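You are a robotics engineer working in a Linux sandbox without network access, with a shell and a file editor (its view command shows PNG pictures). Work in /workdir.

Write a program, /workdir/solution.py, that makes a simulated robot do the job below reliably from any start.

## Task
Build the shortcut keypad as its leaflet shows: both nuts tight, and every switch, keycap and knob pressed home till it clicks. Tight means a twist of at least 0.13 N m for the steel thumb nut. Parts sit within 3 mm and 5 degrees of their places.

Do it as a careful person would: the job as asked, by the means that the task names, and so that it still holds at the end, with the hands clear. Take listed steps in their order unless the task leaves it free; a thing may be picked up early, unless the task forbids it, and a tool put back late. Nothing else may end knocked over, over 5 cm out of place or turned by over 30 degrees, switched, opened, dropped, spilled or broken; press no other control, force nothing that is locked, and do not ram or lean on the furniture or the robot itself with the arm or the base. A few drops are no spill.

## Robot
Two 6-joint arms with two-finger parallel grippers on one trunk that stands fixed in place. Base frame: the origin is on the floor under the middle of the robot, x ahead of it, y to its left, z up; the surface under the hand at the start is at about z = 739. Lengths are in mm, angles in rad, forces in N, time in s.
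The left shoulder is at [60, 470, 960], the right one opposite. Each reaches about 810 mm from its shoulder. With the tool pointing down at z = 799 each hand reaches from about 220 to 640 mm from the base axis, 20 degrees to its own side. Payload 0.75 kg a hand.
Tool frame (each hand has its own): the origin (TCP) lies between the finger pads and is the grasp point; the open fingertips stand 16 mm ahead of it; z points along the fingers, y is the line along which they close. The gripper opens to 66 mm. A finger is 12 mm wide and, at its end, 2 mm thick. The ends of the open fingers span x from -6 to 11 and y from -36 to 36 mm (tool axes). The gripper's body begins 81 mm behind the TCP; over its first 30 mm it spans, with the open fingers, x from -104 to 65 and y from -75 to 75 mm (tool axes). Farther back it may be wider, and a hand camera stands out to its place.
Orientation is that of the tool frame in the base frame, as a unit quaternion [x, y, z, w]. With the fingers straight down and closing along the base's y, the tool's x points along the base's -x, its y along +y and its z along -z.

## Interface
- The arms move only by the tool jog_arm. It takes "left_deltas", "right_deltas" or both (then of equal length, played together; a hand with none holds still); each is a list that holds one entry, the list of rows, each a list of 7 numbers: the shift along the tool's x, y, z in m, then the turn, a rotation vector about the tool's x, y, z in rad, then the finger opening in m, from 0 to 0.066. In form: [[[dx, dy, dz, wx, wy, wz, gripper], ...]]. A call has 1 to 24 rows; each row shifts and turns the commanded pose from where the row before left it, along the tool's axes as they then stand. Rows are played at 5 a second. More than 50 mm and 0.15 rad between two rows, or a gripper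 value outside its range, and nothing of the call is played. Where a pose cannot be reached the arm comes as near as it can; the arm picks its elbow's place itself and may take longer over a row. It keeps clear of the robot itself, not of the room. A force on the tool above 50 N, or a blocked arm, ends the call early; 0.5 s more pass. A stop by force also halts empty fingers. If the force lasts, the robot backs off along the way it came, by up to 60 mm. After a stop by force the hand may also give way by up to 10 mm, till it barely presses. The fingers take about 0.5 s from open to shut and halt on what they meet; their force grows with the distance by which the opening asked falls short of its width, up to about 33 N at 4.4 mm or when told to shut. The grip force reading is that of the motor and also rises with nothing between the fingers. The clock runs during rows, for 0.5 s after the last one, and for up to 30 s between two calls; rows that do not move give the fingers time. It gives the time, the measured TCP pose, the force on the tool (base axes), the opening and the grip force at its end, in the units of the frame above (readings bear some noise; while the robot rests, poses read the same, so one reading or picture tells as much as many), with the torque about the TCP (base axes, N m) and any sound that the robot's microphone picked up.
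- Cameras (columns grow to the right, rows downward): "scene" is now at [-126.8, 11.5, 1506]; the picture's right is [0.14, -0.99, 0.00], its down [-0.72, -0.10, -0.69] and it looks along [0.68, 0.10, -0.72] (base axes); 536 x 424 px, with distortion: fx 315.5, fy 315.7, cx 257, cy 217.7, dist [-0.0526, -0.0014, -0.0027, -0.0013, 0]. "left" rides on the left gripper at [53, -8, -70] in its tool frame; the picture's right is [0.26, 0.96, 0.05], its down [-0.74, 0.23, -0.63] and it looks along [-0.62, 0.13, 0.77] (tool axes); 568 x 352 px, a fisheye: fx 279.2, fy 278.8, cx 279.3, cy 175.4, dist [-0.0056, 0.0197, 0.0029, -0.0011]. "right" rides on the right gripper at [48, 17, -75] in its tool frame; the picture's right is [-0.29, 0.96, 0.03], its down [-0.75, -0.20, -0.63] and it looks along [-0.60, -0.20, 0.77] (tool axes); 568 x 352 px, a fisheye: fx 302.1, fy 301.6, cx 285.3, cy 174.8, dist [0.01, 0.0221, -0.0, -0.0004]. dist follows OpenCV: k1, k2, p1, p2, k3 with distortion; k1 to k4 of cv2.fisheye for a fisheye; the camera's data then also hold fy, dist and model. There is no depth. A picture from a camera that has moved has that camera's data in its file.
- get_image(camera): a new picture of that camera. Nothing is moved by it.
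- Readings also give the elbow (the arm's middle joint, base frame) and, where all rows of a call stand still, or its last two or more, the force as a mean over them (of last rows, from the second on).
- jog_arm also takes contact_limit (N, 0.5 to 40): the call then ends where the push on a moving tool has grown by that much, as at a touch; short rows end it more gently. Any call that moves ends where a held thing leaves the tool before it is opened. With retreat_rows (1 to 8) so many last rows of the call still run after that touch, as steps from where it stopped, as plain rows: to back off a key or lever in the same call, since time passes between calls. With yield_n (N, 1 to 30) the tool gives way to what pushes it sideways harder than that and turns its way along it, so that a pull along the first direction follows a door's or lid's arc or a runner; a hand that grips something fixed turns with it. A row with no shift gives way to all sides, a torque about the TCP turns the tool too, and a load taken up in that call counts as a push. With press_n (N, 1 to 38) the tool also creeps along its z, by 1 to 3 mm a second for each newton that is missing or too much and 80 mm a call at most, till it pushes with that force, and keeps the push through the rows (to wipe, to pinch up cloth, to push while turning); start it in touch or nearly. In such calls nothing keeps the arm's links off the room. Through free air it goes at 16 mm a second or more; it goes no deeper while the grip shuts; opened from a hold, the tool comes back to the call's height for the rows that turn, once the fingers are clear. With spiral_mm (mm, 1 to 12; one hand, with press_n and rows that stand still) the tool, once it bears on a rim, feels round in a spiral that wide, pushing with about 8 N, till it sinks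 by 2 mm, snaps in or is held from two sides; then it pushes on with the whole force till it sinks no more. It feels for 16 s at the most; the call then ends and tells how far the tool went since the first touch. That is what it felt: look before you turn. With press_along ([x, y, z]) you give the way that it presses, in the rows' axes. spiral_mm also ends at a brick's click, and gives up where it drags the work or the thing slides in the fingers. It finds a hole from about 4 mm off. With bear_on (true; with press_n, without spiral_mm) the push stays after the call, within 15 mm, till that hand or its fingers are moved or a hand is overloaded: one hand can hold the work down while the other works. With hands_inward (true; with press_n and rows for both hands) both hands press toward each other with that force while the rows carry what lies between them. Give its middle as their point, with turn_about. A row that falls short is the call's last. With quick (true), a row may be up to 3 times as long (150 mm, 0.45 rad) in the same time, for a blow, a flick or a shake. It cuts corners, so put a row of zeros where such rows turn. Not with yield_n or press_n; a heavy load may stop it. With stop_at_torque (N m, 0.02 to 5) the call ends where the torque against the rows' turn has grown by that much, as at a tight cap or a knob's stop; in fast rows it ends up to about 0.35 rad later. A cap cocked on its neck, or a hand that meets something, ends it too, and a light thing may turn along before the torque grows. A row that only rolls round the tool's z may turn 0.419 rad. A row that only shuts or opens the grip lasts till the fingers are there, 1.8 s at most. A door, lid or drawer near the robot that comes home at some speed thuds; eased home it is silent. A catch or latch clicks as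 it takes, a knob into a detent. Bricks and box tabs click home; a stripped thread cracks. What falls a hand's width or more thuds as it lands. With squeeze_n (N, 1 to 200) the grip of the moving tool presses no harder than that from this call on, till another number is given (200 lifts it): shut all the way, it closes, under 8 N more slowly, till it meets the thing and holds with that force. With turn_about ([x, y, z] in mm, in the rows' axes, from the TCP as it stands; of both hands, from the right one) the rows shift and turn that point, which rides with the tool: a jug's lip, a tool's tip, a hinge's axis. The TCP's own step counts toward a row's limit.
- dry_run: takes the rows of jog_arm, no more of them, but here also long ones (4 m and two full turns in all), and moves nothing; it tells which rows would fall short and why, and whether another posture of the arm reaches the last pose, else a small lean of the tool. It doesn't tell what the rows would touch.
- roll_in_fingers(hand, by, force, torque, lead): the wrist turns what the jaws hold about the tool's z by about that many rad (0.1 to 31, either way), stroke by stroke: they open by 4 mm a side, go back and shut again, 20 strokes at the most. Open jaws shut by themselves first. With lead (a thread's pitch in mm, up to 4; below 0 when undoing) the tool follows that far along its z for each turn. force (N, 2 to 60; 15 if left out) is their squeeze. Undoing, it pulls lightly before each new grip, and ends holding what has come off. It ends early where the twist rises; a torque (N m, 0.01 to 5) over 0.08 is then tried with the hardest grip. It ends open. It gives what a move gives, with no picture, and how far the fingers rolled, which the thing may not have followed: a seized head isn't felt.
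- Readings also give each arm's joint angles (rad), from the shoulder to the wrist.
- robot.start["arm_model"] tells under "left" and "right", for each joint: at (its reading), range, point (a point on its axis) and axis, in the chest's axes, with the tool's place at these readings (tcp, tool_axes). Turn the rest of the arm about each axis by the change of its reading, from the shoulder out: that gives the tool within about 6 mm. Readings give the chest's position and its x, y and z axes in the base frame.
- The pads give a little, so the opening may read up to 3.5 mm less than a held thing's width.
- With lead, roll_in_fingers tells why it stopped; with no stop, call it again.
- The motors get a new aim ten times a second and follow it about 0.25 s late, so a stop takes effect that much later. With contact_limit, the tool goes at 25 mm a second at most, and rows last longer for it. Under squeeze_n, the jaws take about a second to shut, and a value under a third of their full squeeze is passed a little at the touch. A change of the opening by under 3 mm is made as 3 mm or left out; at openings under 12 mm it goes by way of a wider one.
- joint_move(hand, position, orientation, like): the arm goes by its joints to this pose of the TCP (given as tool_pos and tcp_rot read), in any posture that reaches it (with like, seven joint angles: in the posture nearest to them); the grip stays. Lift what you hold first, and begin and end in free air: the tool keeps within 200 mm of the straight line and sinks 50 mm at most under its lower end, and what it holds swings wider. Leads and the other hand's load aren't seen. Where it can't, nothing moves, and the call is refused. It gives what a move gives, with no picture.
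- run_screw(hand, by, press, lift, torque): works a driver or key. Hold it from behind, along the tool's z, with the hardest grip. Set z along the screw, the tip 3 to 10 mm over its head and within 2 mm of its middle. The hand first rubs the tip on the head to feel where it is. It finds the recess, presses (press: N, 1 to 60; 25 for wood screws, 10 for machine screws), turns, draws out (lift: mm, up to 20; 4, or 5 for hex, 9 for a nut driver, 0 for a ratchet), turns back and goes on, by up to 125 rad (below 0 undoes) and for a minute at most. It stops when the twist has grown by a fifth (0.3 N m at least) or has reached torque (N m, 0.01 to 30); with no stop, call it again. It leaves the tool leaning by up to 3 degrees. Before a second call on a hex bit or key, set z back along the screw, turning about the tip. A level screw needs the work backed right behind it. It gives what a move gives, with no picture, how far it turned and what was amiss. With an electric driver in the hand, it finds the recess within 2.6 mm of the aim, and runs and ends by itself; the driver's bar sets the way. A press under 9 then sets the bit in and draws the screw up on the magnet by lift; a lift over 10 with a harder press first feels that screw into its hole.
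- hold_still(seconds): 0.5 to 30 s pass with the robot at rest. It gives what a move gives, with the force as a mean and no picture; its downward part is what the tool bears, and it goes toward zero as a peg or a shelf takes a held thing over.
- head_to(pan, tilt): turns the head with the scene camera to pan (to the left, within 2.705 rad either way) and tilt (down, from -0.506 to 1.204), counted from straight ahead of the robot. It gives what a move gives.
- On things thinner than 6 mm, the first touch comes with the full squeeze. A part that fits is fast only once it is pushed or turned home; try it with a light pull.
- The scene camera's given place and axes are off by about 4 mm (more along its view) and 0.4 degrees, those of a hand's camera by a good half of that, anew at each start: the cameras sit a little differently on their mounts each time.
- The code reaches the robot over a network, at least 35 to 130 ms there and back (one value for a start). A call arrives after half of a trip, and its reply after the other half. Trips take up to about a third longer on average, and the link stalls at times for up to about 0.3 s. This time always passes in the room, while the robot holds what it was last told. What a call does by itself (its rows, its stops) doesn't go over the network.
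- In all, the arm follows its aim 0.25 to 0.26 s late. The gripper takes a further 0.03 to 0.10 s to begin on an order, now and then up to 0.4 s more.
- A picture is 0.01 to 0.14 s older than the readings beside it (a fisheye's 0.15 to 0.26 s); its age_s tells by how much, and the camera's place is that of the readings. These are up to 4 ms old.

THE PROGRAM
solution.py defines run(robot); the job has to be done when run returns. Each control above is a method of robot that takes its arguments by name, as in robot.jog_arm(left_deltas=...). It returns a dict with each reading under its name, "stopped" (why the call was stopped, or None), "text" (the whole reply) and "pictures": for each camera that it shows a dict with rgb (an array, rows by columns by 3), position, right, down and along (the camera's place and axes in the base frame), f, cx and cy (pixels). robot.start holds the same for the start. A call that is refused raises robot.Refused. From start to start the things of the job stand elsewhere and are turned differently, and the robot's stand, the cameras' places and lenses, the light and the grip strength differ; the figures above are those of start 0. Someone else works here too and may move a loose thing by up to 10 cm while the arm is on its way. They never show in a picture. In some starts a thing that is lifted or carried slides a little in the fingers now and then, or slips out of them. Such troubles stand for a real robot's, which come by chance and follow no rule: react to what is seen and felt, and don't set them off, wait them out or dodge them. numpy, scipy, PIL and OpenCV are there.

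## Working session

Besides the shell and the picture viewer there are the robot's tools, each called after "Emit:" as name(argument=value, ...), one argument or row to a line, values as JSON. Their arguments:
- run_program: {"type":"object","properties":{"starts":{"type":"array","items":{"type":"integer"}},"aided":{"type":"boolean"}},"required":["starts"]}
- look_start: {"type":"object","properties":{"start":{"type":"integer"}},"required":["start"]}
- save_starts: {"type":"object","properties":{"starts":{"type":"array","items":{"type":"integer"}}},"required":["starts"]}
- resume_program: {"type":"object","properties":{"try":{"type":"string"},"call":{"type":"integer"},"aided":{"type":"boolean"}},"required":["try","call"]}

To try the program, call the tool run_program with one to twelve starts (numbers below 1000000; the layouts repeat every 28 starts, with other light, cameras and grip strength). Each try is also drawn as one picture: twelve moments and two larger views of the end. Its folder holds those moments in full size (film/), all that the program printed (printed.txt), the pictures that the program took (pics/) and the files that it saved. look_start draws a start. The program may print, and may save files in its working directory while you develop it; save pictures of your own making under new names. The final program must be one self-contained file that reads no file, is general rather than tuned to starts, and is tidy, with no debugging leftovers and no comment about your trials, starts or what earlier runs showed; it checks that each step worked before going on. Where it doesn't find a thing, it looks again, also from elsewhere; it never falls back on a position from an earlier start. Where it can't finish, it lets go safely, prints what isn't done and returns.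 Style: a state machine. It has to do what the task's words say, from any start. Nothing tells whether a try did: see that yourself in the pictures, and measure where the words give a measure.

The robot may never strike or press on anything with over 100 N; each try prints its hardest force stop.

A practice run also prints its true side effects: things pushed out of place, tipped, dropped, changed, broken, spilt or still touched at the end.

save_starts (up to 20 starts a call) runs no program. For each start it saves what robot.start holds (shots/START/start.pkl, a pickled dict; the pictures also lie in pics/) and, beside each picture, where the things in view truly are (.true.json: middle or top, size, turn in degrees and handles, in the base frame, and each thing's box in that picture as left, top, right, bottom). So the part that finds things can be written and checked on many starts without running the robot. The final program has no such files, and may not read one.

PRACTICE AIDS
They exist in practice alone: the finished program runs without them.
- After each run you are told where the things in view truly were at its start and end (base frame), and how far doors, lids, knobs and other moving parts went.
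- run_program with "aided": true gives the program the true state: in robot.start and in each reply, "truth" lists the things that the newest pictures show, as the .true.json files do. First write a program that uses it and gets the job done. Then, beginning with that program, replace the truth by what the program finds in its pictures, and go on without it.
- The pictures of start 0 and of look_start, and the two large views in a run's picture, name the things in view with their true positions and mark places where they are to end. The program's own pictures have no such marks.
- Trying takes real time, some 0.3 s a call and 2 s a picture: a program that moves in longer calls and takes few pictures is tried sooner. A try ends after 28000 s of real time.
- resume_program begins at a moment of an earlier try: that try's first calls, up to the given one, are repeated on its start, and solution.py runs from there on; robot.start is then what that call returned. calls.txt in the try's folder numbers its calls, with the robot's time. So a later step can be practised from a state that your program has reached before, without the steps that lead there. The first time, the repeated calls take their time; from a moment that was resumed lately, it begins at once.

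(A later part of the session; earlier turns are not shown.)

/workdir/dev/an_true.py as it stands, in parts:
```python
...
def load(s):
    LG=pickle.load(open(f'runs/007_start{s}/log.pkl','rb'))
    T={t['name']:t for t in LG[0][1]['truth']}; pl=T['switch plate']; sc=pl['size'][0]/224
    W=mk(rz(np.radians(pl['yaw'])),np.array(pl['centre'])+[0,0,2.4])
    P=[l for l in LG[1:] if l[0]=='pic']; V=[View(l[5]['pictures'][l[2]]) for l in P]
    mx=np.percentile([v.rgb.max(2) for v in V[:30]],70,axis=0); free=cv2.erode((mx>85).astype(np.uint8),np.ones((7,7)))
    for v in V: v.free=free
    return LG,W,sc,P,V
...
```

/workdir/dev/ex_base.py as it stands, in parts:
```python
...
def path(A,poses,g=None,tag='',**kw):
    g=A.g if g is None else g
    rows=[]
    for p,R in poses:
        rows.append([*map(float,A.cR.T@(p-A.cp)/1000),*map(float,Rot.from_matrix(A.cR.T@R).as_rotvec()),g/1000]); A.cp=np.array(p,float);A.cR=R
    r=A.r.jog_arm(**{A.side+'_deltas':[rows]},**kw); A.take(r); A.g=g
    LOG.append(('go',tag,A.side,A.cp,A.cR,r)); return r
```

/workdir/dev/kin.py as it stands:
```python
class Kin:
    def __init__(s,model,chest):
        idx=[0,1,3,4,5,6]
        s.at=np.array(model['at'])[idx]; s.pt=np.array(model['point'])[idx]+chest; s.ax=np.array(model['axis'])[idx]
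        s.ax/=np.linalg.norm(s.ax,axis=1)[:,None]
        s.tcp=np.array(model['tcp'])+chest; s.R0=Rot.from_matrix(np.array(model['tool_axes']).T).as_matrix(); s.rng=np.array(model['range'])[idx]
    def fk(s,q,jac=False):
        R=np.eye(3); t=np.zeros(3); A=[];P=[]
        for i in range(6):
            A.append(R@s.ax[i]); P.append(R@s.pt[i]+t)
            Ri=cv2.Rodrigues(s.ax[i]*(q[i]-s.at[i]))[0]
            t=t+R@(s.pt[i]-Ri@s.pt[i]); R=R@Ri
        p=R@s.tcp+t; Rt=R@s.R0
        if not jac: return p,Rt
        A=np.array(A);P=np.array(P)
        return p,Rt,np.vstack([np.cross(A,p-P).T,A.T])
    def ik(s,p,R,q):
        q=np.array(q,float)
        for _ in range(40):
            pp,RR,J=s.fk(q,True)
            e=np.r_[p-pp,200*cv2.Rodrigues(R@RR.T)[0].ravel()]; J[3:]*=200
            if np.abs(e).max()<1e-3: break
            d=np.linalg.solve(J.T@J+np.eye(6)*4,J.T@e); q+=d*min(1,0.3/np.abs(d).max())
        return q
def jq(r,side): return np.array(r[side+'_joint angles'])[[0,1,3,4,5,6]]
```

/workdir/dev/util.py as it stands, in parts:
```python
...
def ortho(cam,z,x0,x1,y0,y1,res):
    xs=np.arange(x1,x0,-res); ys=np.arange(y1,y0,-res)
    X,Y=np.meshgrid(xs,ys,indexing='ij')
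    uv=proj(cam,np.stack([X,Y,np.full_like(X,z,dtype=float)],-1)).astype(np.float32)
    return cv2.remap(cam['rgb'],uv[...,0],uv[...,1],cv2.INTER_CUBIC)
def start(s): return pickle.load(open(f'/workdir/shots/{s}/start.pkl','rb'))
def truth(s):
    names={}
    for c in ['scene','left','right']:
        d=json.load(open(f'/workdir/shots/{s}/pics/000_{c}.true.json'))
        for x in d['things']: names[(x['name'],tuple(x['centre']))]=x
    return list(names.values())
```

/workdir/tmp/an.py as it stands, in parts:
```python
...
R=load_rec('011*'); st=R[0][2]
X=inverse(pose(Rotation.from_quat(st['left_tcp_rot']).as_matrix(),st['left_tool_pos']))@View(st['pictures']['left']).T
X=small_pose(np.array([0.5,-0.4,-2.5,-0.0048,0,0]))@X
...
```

View /workdir/tmp/m.png

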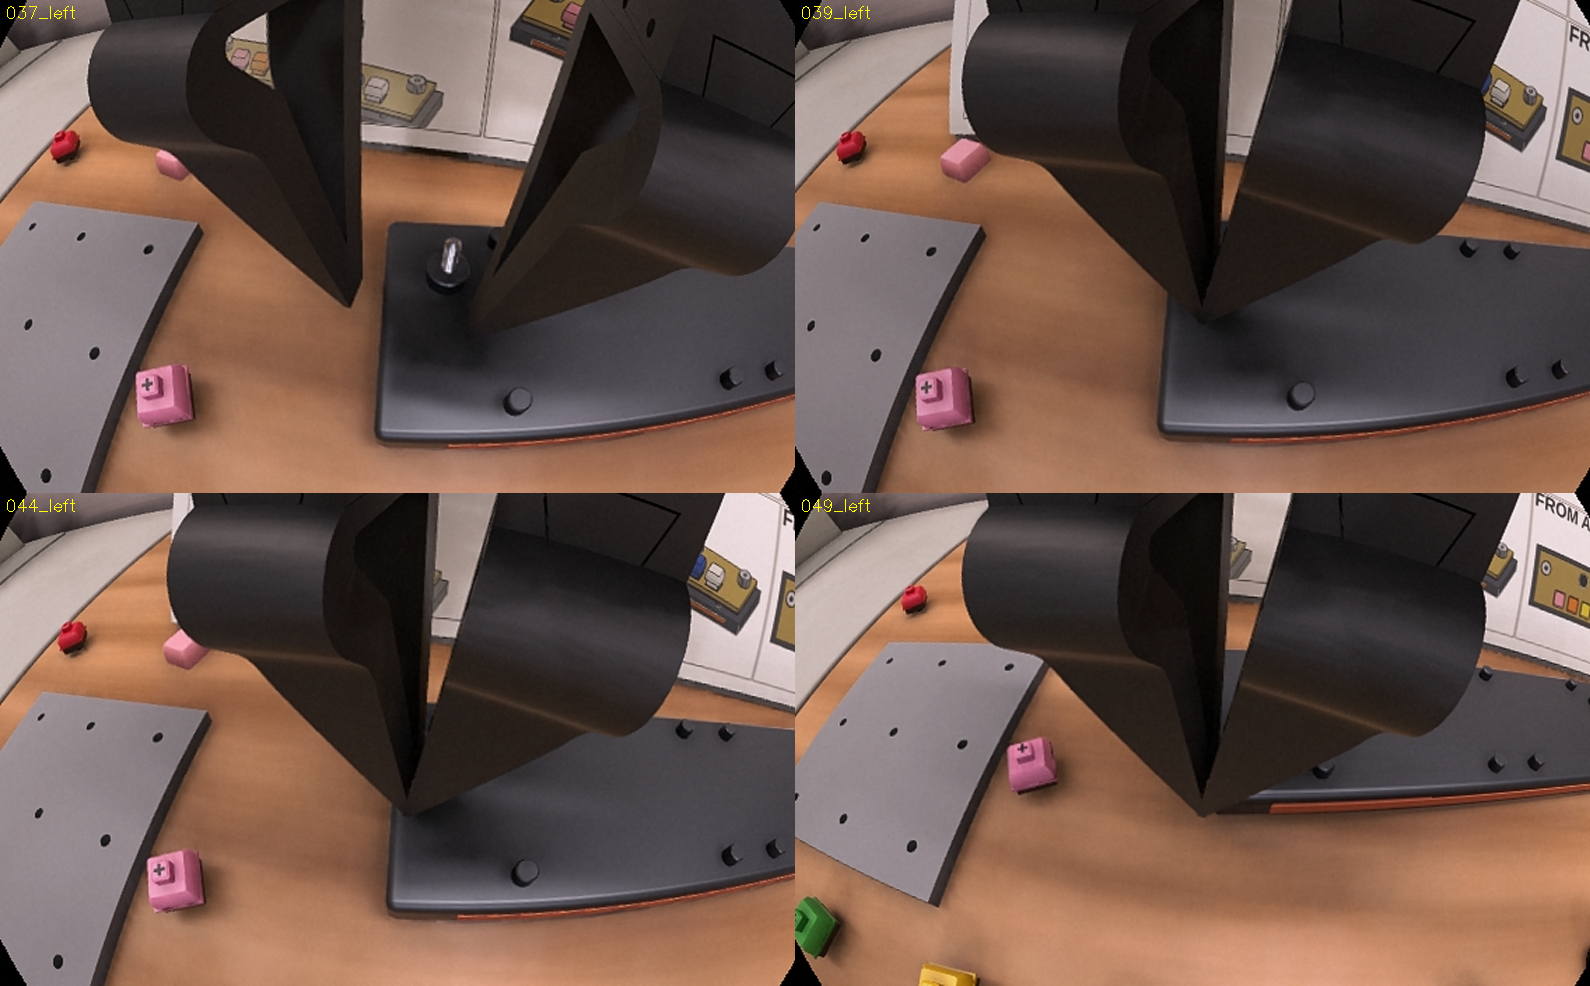

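View /workdir/tmp/m2.png

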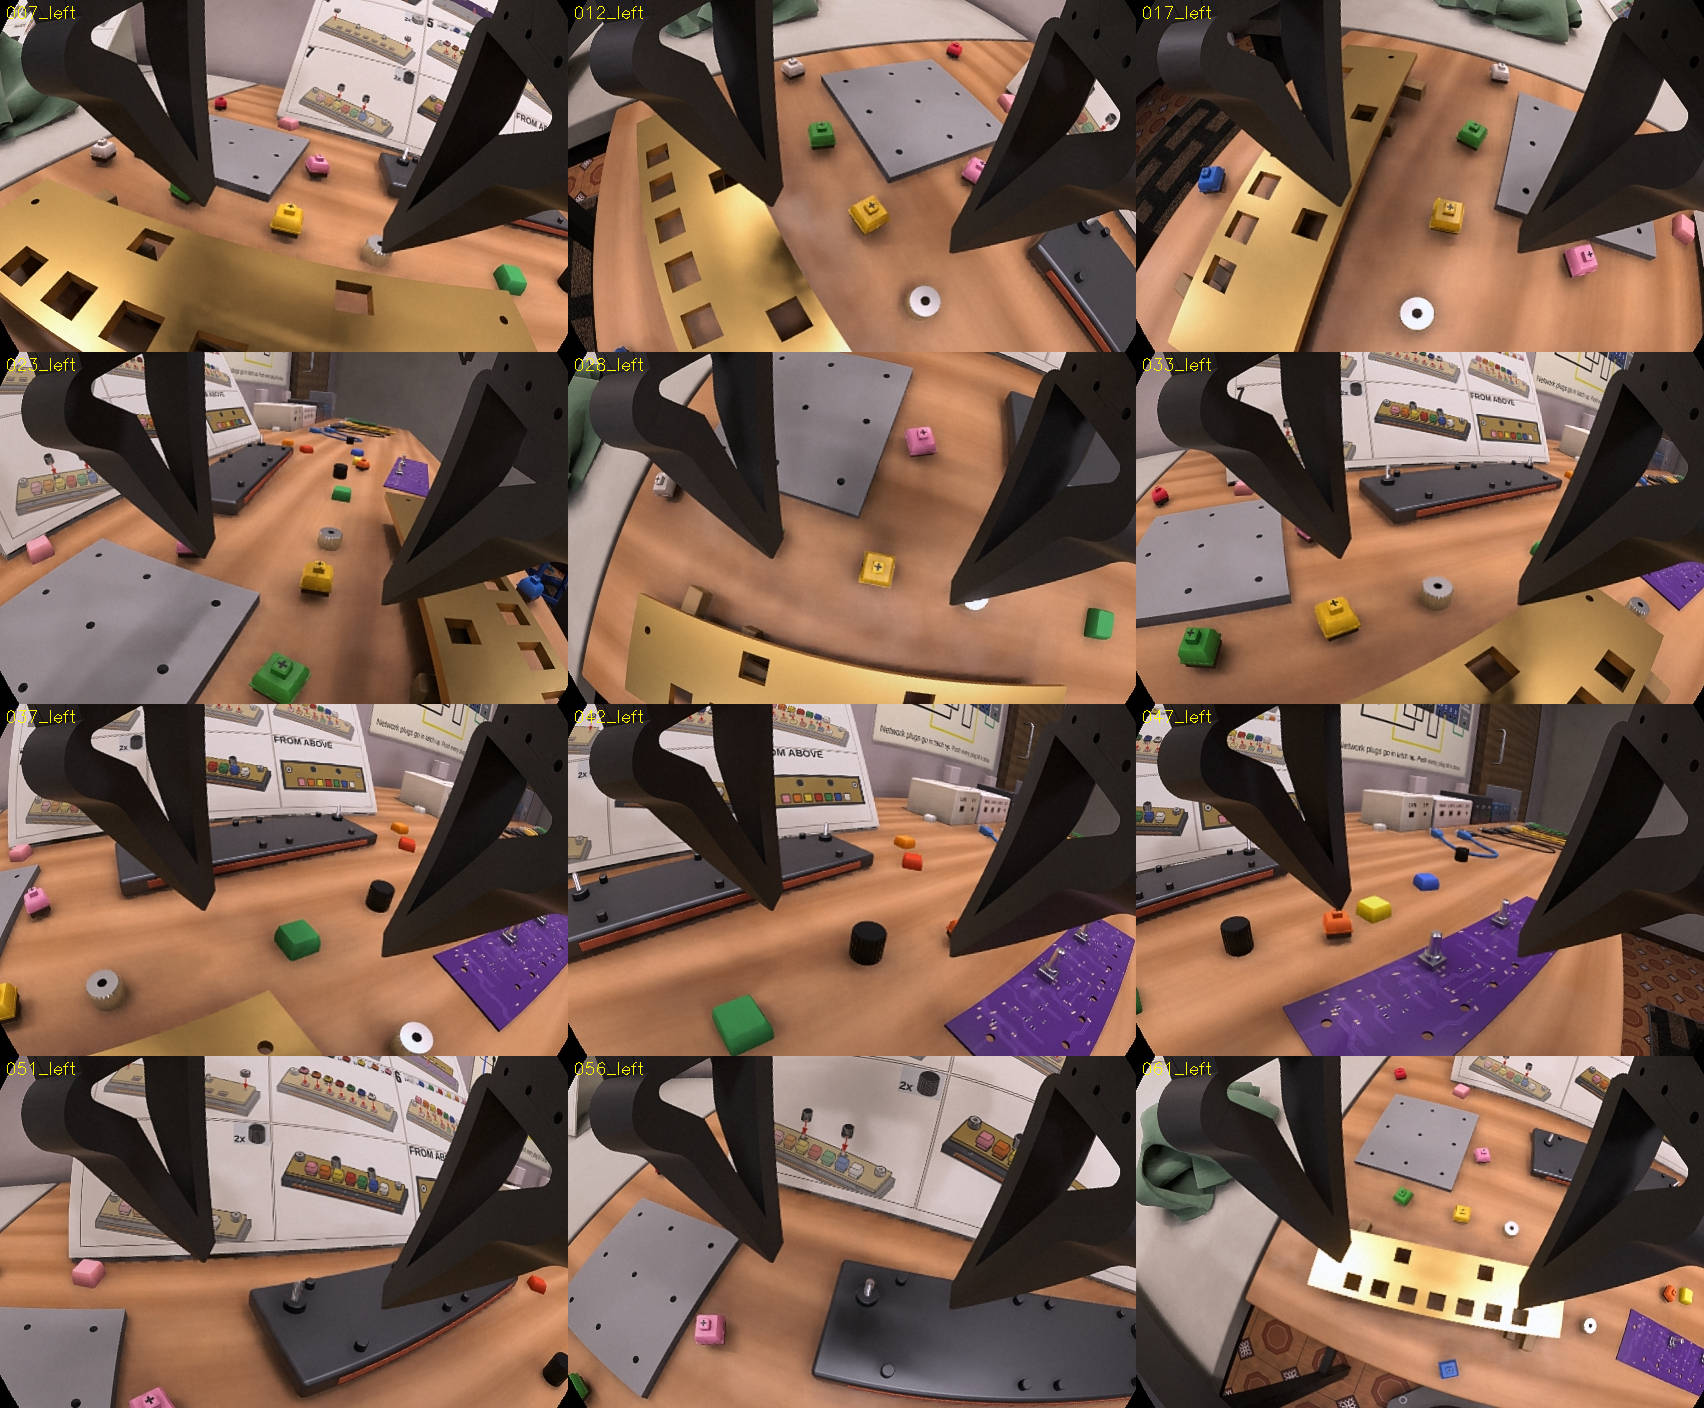

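```bash
cd /workdir && cat > tmp/a.py <<'E'
import sys; sys.path.insert(0,'dev')
from util import *
import numpy as np
ims=[]
for s in range(28):
    T=truth(s); g=lambda n:[t for t in T if t['name']==n][0]
    b=g('keypad base'); a=np.radians(b['yaw']); R=np.array([[np.cos(a),-np.sin(a)],[np.sin(a),np.cos(a)]]); c=np.array(b['centre'][:2]); k=b['size'][0]/236
    st=[c+R@np.array([x,12])*k for x in (-100,100)]
    d=lambda p:(int(np.hypot(p[0]-60,p[1]-470)),int(np.hypot(p[0]-60,p[1]+470)))
    p=g('keypad circuit board'); q=g('switch plate')
    print(s,'k%.2f'%k,c,b['yaw'],'studs',d(st[0]),d(st[1]),'| pcb',p['centre'][:2],p['yaw'],p['tilt'],p['foot_top_z'][0]-b['foot_top_z'][0],min(d(p['centre'])),'| pl',q['centre'][:2],q['yaw'],q['tilt'],q['foot_top_z'][0]-b['foot_top_z'][0],min(d(q['centre'])))
    if s<12:
        im=ortho(start(s)['pictures']['scene'],b['foot_top_z'][0],150,780,-520,520,2.0)
        for sy in (470,-470): cv2.circle(im,(int((520-sy)/2),int((780-60)/2)),290,(0,255,255),1)
        cv2.putText(im,str(s),(5,20),0,0.7,(255,255,0),2); ims.append(im)
cv2.imwrite('tmp/m.png',np.vstack([np.hstack(ims[i:i+3]) for i in range(0,12,3)])[...,::-1])
E
python3 tmp/a.py
```

```text
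0 k0.96 [575. 106.] -76.0 studs (570, 839) (712, 733) | pcb [401.0, -58.0] -91.0 0 0.0 534 | pl [367.0, 244.0] -75.0 0 20.0 381
1 k0.98 [494.  -1.] -85.0 studs (574, 716) (727, 587) | pcb [346.0, 177.0] -64.0 0 10.0 409 | pl [314.0, -190.0] 76.0 0 9.0 378
2 k0.96 [531.  34.] -92.0 studs (593, 771) (716, 629) | pcb [365.0, 137.0] -90.0 0 9.0 451 | pl [425.0, -112.0] -91.0 0 10.0 511
3 k0.94 [469. -45.] 96.0 studs (733, 524) (573, 646) | pcb [330.0, 227.0] -82.0 0 11.0 363 | pl [315.0, -3.0] 90.0 0 11.0 532
4 k0.98 [475. -86.] -95.0 studs (632, 648) (776, 506) | pcb [287.0, -186.0] 77.0 0 0.0 363 | pl [338.0, 82.0] -93.0 0 20.0 477
5 k0.98 [502.  78.] -74.0 studs (517, 773) (681, 662) | pcb [366.0, -99.0] 100.0 0 0.0 480 | pl [313.0, 185.0] -81.0 0 20.0 381
6 k0.97 [459. -68.] -91.0 studs (603, 647) (755, 509) | pcb [278.0, 200.0] 102.0 4 0.0 347 | pl [339.0, -151.0] -90.0 0 10.0 423
7 k0.92 [434. -18.] -67.0 studs (529, 643) (707, 560) | pcb [581.0, 357.0] -174.0 0 0.0 533 | pl [320.0, -108.0] 92.0 0 9.0 445
8 k1.00 [493. 134.] -88.0 studs (500, 830) (624, 675) | pcb [318.0, 273.0] 92.0 0 10.0 324 | pl [331.0, -36.0] 91.0 0 9.0 511
9 k0.93 [474.  52.] 91.0 studs (652, 589) (516, 734) | pcb [282.0, 250.0] -92.0 3 4.0 312 | pl [339.0, -83.0] -73.0 0 10.0 477
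10 k0.98 [490.  88.] -79.0 studs (508, 781) (662, 653) | pcb [296.0, 234.0] -90.0 3 4.0 333 | pl [323.0, -42.0] 89.0 0 11.0 502
11 k0.99 [ 559. -103.] 97.0 studs (837, 566) (672, 663) | pcb [364.0, -204.0] 93.0 0 0.0 403 | pl [488.0, 87.0] 28.0 6 8.0 574
12 k0.93 [455.  37.] -86.0 studs (524, 721) (667, 585) | pcb [310.0, 190.0] -94.0 0 9.0 375 | pl [322.0, -120.0] -85.0 0 9.0 437
13 k0.99 [466. -12.] -110.0 studs (598, 709) (694, 526) | pcb [331.0, 137.0] 73.0 0 10.0 429 | pl [304.0, -106.0] 80.0 0 10.0 438
14 k0.98 [488. -34.] -100.0 studs (613, 699) (735, 540) | pcb [287.0, 191.0] 90.0 0 -1.0 359 | pl [350.0, -152.0] 91.0 0 10.0 430
15 k0.95 [467.  90.] -86.0 studs (500, 774) (636, 630) | pcb [370.0, 309.0] -103.0 0 10.0 349 | pl [315.0, 32.0] -99.0 0 10.0 506
16 k0.96 [ 470. -113.] -110.0 studs (672, 634) (780, 468) | pcb [346.0, 30.0] -100.0 0 10.0 524 | pl [272.0, -226.0] 77.0 0 10.0 323
17 k1.00 [443.  78.] -109.0 studs (522, 768) (609, 577) | pcb [372.0, 270.0] 111.0 5 0.0 370 | pl [313.0, -68.0] 86.0 0 11.0 474
18 k0.99 [519.  73.] -72.0 studs (532, 776) (698, 675) | pcb [304.0, 138.0] 104.0 0 9.0 412 | pl [369.0, -116.0] -82.0 0 10.0 469
19 k0.99 [562. -29.] -103.0 studs (671, 757) (774, 598) | pcb [392.0, 176.0] 66.0 0 10.0 443 | pl [319.0, -103.0] 74.0 0 10.0 449
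20 k0.95 [508.   8.] -85.0 studs (581, 729) (726, 605) | pcb [382.0, -96.0] 86.0 0 0.0 493 | pl [337.0, 189.0] -91.0 0 20.0 394
21 k0.96 [493. -58.] -85.0 studs (613, 670) (770, 552) | pcb [329.0, -165.0] -83.0 0 0.0 406 | pl [324.0, 99.0] 88.0 3 11.0 455
22 k0.98 [479. 108.] -82.0 studs (493, 795) (637, 655) | pcb [291.0, 258.0] 97.0 0 10.0 313 | pl [324.0, -34.0] -85.0 0 10.0 509
23 k0.96 [439.  34.] -96.0 studs (526, 719) (654, 557) | pcb [286.0, 196.0] -91.0 0 10.0 355 | pl [274.0, -90.0] 86.0 0 10.0 436
24 k0.97 [ 392. -114.] -97.0 studs (604, 574) (758, 420) | pcb [265.0, -226.0] 91.0 0 0.0 318 | pl [294.0, 129.0] 89.0 7 5.0 413
25 k0.92 [554.  31.] -88.0 studs (609, 777) (735, 652) | pcb [396.0, 149.0] -96.0 0 10.0 464 | pl [371.0, -95.0] 88.0 0 10.0 487
26 k0.98 [459.  48.] 110.0 studs (668, 596) (486, 702) | pcb [367.0, -110.0] -78.0 0 0.0 473 | pl [301.0, 243.0] 98.0 3 12.0 331
27 k0.93 [487. -23.] -90.0 studs (593, 695) (731, 563) | pcb [311.0, 101.0] -81.0 0 11.0 446 | pl [335.0, -146.0] 85.0 0 10.0 424
```

View /workdir/tmp/m.png

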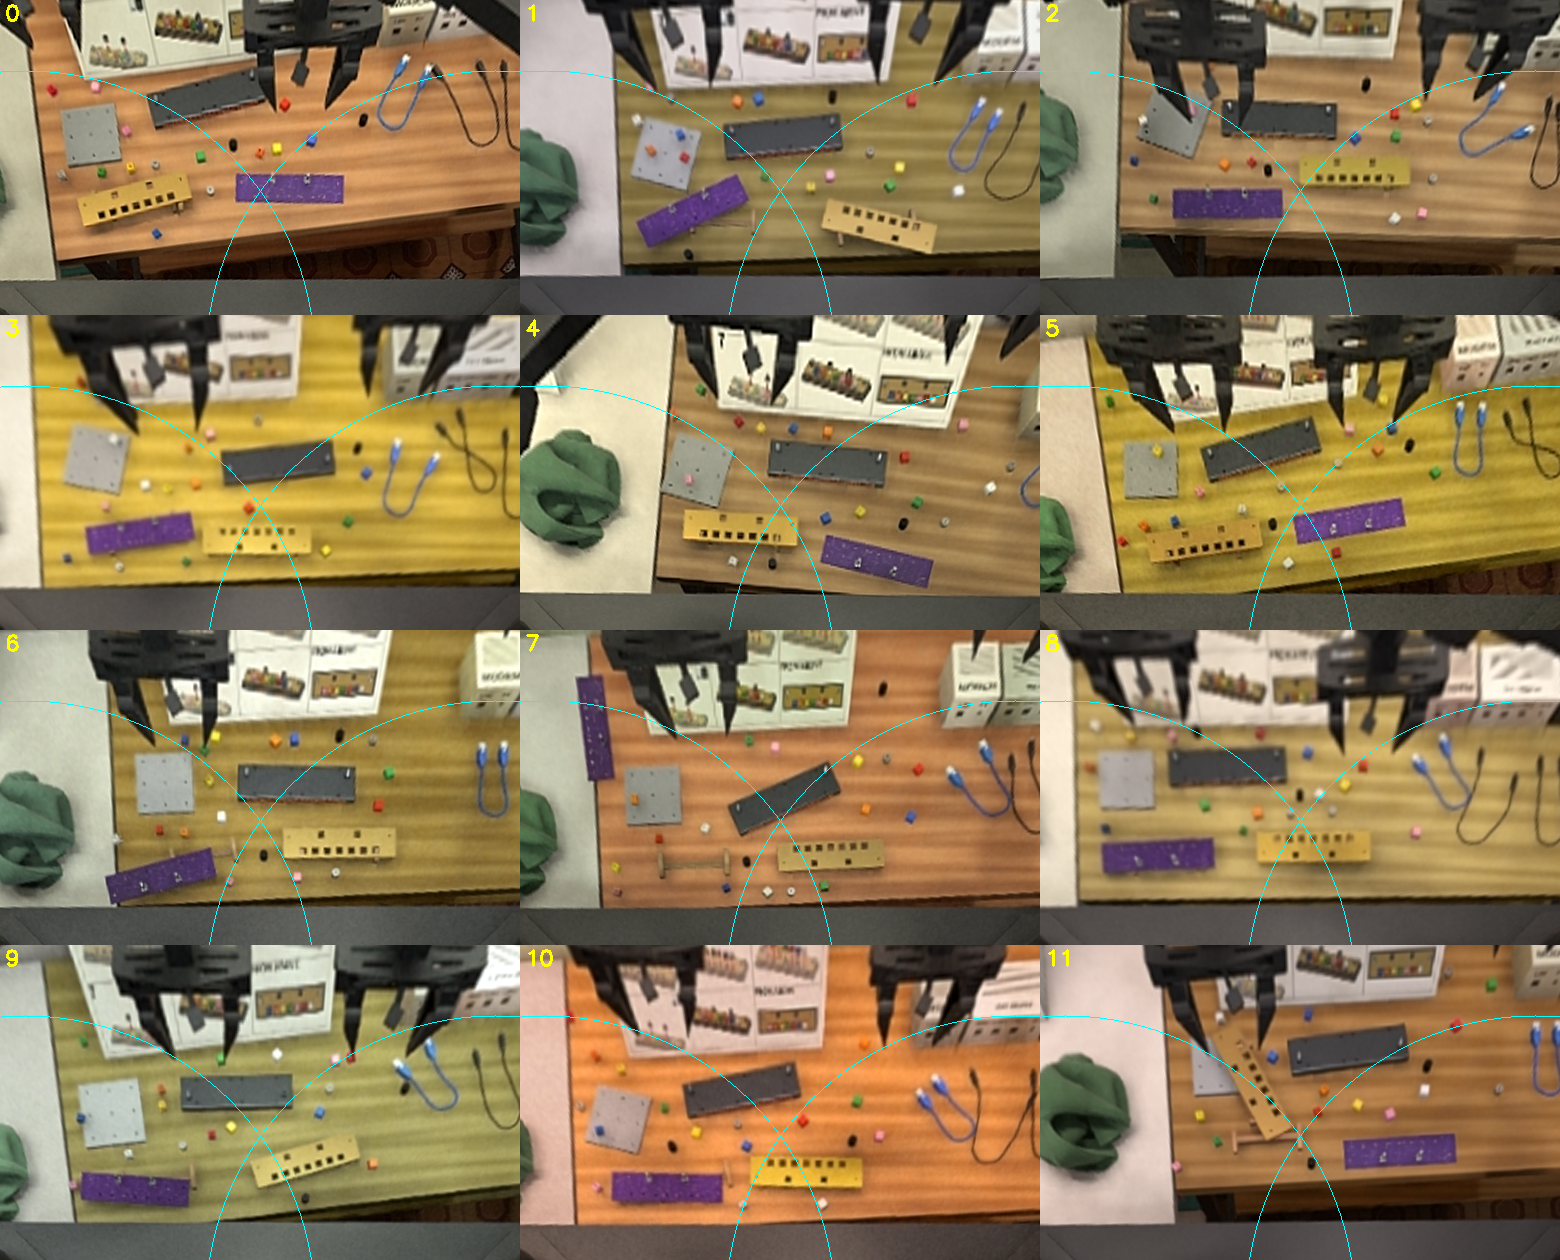

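```bash
cd /workdir && cat > tmp/a.py <<'E'
import sys; sys.path.insert(0,'dev')
from util import *
import numpy as np
ims=[]
for s in range(28):
    T=truth(s); b=[t for t in T if t['name']=='keypad base'][0]
    d=lambda p:min(int(np.hypot(p[0]-60,p[1]-470)),int(np.hypot(p[0]-60,p[1]+470)))
    P=[t for t in T if t['size'][0]<25]
    print(s,len(P),[(d(t['centre']),t['name'].split()[-1][:6]) for t in sorted(P,key=lambda t:-d(t['centre'])) if d(t['centre'])>620], [(t['name'],t['tilt']) for t in P if t['tilt']>2])
    if s>=12:
        im=ortho(start(s)['pictures']['scene'],b['foot_top_z'][0],150,780,-520,520,2.3)
        for sy in (470,-470):
            for r in (580,680): cv2.circle(im,(int((520-sy)/2.3),int((780-60)/2.3)),int(r/2.3),(0,255,255),1)
        cv2.putText(im,str(s),(5,20),0,0.7,(255,255,0),2); ims.append(im)
cv2.imwrite('tmp/m.png',np.vstack([np.hstack(ims[i:i+4]) for i in range(0,16,4)])[...,::-1])
E
python3 tmp/a.py; ls runs/012_start0/film
```

```text
0 13 [(675, 'keycap'), (657, 'keycap')] []
1 13 [(632, 'keycap')] []
2 13 [(653, 'switch'), (633, 'switch')] []
3 13 [(678, 'nut')] []
4 13 [(661, 'switch'), (643, 'switch'), (636, 'switch'), (625, 'switch')] []
5 13 [(622, 'keycap')] []
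6 13 [(656, 'keycap'), (621, 'keycap')] []
7 13 [(643, 'switch')] []
8 13 [(641, 'keycap')] []
9 13 [] []
10 13 [] []
11 13 [(721, 'switch'), (685, 'keycap'), (673, 'nut'), (649, 'switch'), (647, 'keycap'), (633, 'keycap')] []
12 13 [(661, 'switch'), (646, 'keycap')] [('orange key switch', 81)]
13 13 [] []
14 13 [(683, 'switch'), (651, 'switch')] []
15 13 [(690, 'switch'), (630, 'keycap')] []
16 13 [(665, 'switch'), (647, 'switch')] []
17 13 [(635, 'switch'), (628, 'keycap')] []
18 13 [(684, 'keycap')] []
19 13 [(681, 'switch'), (649, 'switch')] []
20 13 [(693, 'keycap'), (670, 'switch'), (631, 'keycap')] []
21 13 [] []
22 13 [] []
23 13 [(647, 'switch')] []
24 13 [] []
25 13 [] []
26 13 [] []
27 13 [(653, 'nut'), (640, 'switch')] []
00_0s.png
01_5s.png
02_11s.png
03_16s.png
04_23s.png
05_29s.png
06_29s.png
07_35s.png
08_42s.png
09_49s.png
10_55s.png
11_57s.png
```

View /workdir/tmp/m.png

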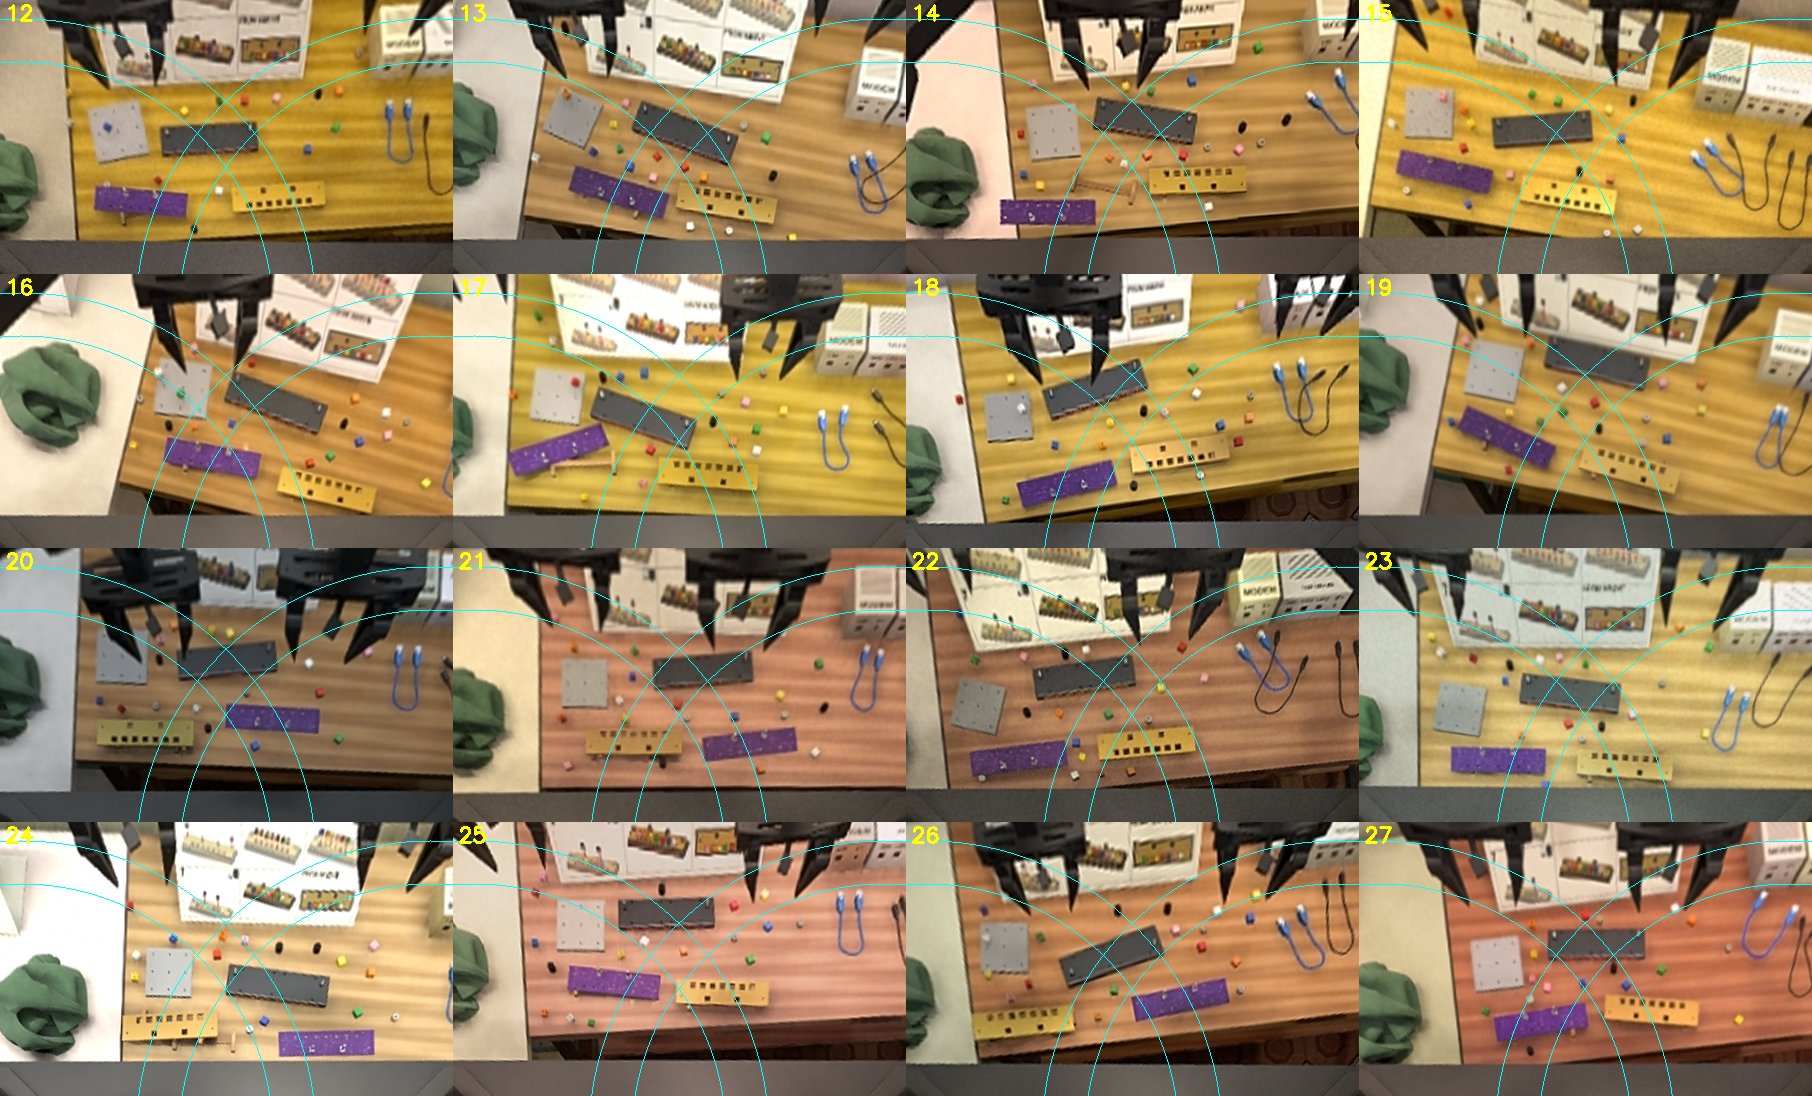

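```bash
cd /workdir && python3 -c "
import cv2,numpy as np
a=[cv2.imread(f'runs/012_start0/film/{n}.png') for n in ('01_5s','08_42s')]
print(a[0].shape)
b=cv2.imread('shots/0/pics/000_scene.png')[80:240,90:410]
b=cv2.resize(b,None,fx=4,fy=4,interpolation=cv2.INTER_CUBIC); b=(255*(b/255.)**0.55).astype(np.uint8)
a=np.hstack(a); a=cv2.resize(a,(1280,int(a.shape[0]*1280/a.shape[1])))
cv2.imwrite('tmp/m.png',np.vstack([a,b]))"
```

```text
(400, 640, 3)
```

View /workdir/tmp/m.png

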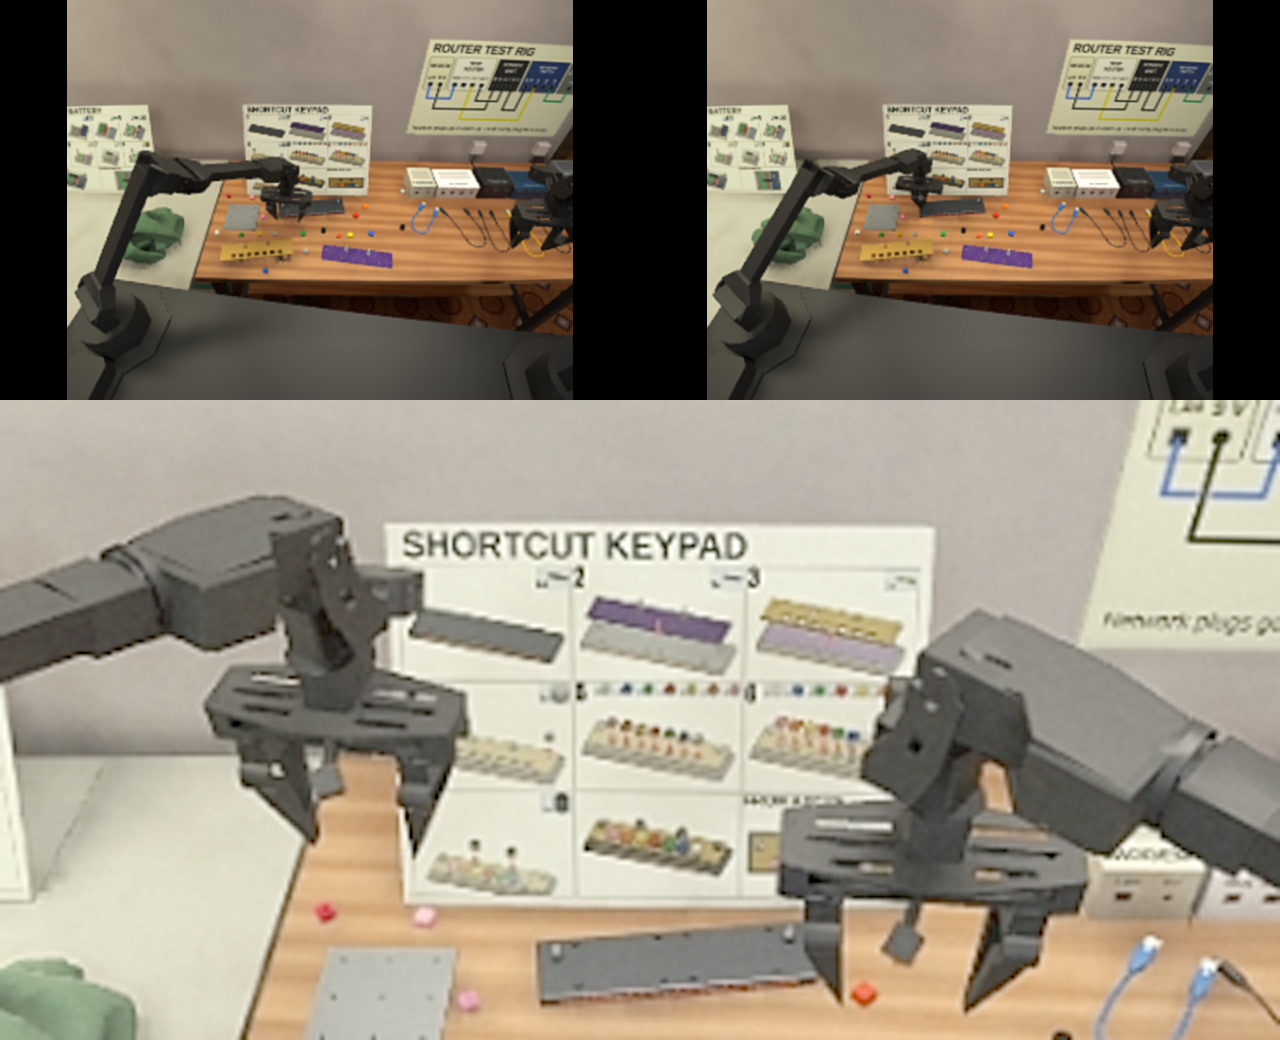

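```bash
cd /workdir && cat > tmp/a.py <<'E'
import cv2,numpy as np
def z(n,x,y,r=28,g=1.0):
    im=cv2.imread(n if '/' in n else f'runs/006_start0/pics/{n}_left.png')[::-1,::-1]
    k=140/r
    M=np.array([[k,0,k*(r-x)],[0,k,k*(r-y)]],float)
    o=cv2.warpAffine(im,M,(280,280),flags=cv2.INTER_CUBIC)
    return (255*(o/255.)**g).astype(np.uint8)
a=[z('023',317,226),z('023',281,325,34),z('033',200,265),z('033',63,295),z('028',308,217),z('runs/012_start0/pics/037_left.png',117,283,32),
z('033',301,240),z('037',105,285),z('042',300,239,g=.5),z('047',101,232,g=.5),z('042',174,320,36),z('037',297,235),
z('047',298,246,g=.8),z('042',483,262),z('051',295,240,g=.6),z('runs/012_start0/pics/037_left.png',320,188,g=.6),z('runs/012_start0/pics/037_left.png',300,300,50,g=.6),z('051',305,325,40,g=.6)]
cv2.imwrite('tmp/m.png',np.vstack([np.hstack(a[i:i+6]) for i in range(0,18,6)]))
E
python3 tmp/a.py; sed -n 1,60p dev/an_true.py
```

```text
exec(open('dev/ex_base.py').read()); exec(open('dev/kin.py').read()); exec(open('dev/vis0.py').read())
from scipy.optimize import least_squares
g=np.array([29,24,-17.5,7.1,36,16,6.5,100,13,2.3])
def load(s):
    LG=pickle.load(open(f'runs/007_start{s}/log.pkl','rb'))
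    T={t['name']:t for t in LG[0][1]['truth']}; pl=T['switch plate']; sc=pl['size'][0]/224
    W=mk(rz(np.radians(pl['yaw'])),np.array(pl['centre'])+[0,0,2.4])
    P=[l for l in LG[1:] if l[0]=='pic']; V=[View(l[5]['pictures'][l[2]]) for l in P]
    mx=np.percentile([v.rgb.max(2) for v in V[:30]],70,axis=0); free=cv2.erode((mx>85).astype(np.uint8),np.ones((7,7)))
    for v in V: v.free=free
    return LG,W,sc,P,V
if __name__=='__main__':
  for s in (0,1,5):
    LG,W,sc,PP,V=load(s)
    Ts=[]
    for v in V[:30]:
        P,N=plate_model(g); T=inv(v.T)@W; T[:3,3]/=sc; Ts.append(coarse(v,T,P,N))
    for it in range(4):
        P,N=plate_model(g); A=np.zeros((10,10)); b=np.zeros(10); q=[]
        for i,v in enumerate(V[:30]):
            Ts[i],(e,n,Wt,r,ok)=refine(v,Ts[i],P,N,(6,4,3,2,2) if it==0 else (3,2)); T=Ts[i]
            f=lambda T,P:((v.px(ap(T,P))-e)*n).sum(1)
            r=f(T,P); J=np.stack([(f(T@mk(rv2R(d[3:]),d[:3]),P)-r)/d.sum() for d in np.diag([.01]*3+[1e-4]*3)],1)
            G=np.stack([(f(T,plate_model(g+d)[0])-r)/.01 for d in np.eye(10)*.01],1)
            G=G-J@np.linalg.solve((J.T*Wt)@J,(J.T*Wt)@G); A+=(G.T*Wt)@G; b+=(G.T*Wt)@r; q.append(Wt.sum()/ok.sum())
        g=g-1.3*np.linalg.solve(A,b)
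    print(s,g,np.array(q).min(),np.mean(q))
    out=[]
    P,N=plate_model(g)
    for i,v in enumerate(V):
        if i<30: T=Ts[i]
        elif i==30: T=inv(v.T)@W; T[:3,3]/=sc; T=refine(v,coarse(v,T,P,N),P,N)[0]
        else: D=inv(v.T)@V[i-1].T; D[:3,3]/=sc; T=refine(v,D@T,P,N)[0]
        Tm=T.copy(); Tm[:3,3]*=sc
        r={k:x for k,x in PP[i][5].items() if k!='pictures'}
        out.append((PP[i][1],PP[i][2],PP[i][3],PP[i][4],r,v.T,W@inv(Tm)))
    st=LG[0][1]; [c.pop('rgb') for c in st['pictures'].values()]
    pickle.dump((st,W,out),open(f'tmp/true{s}.pkl','wb'))
```

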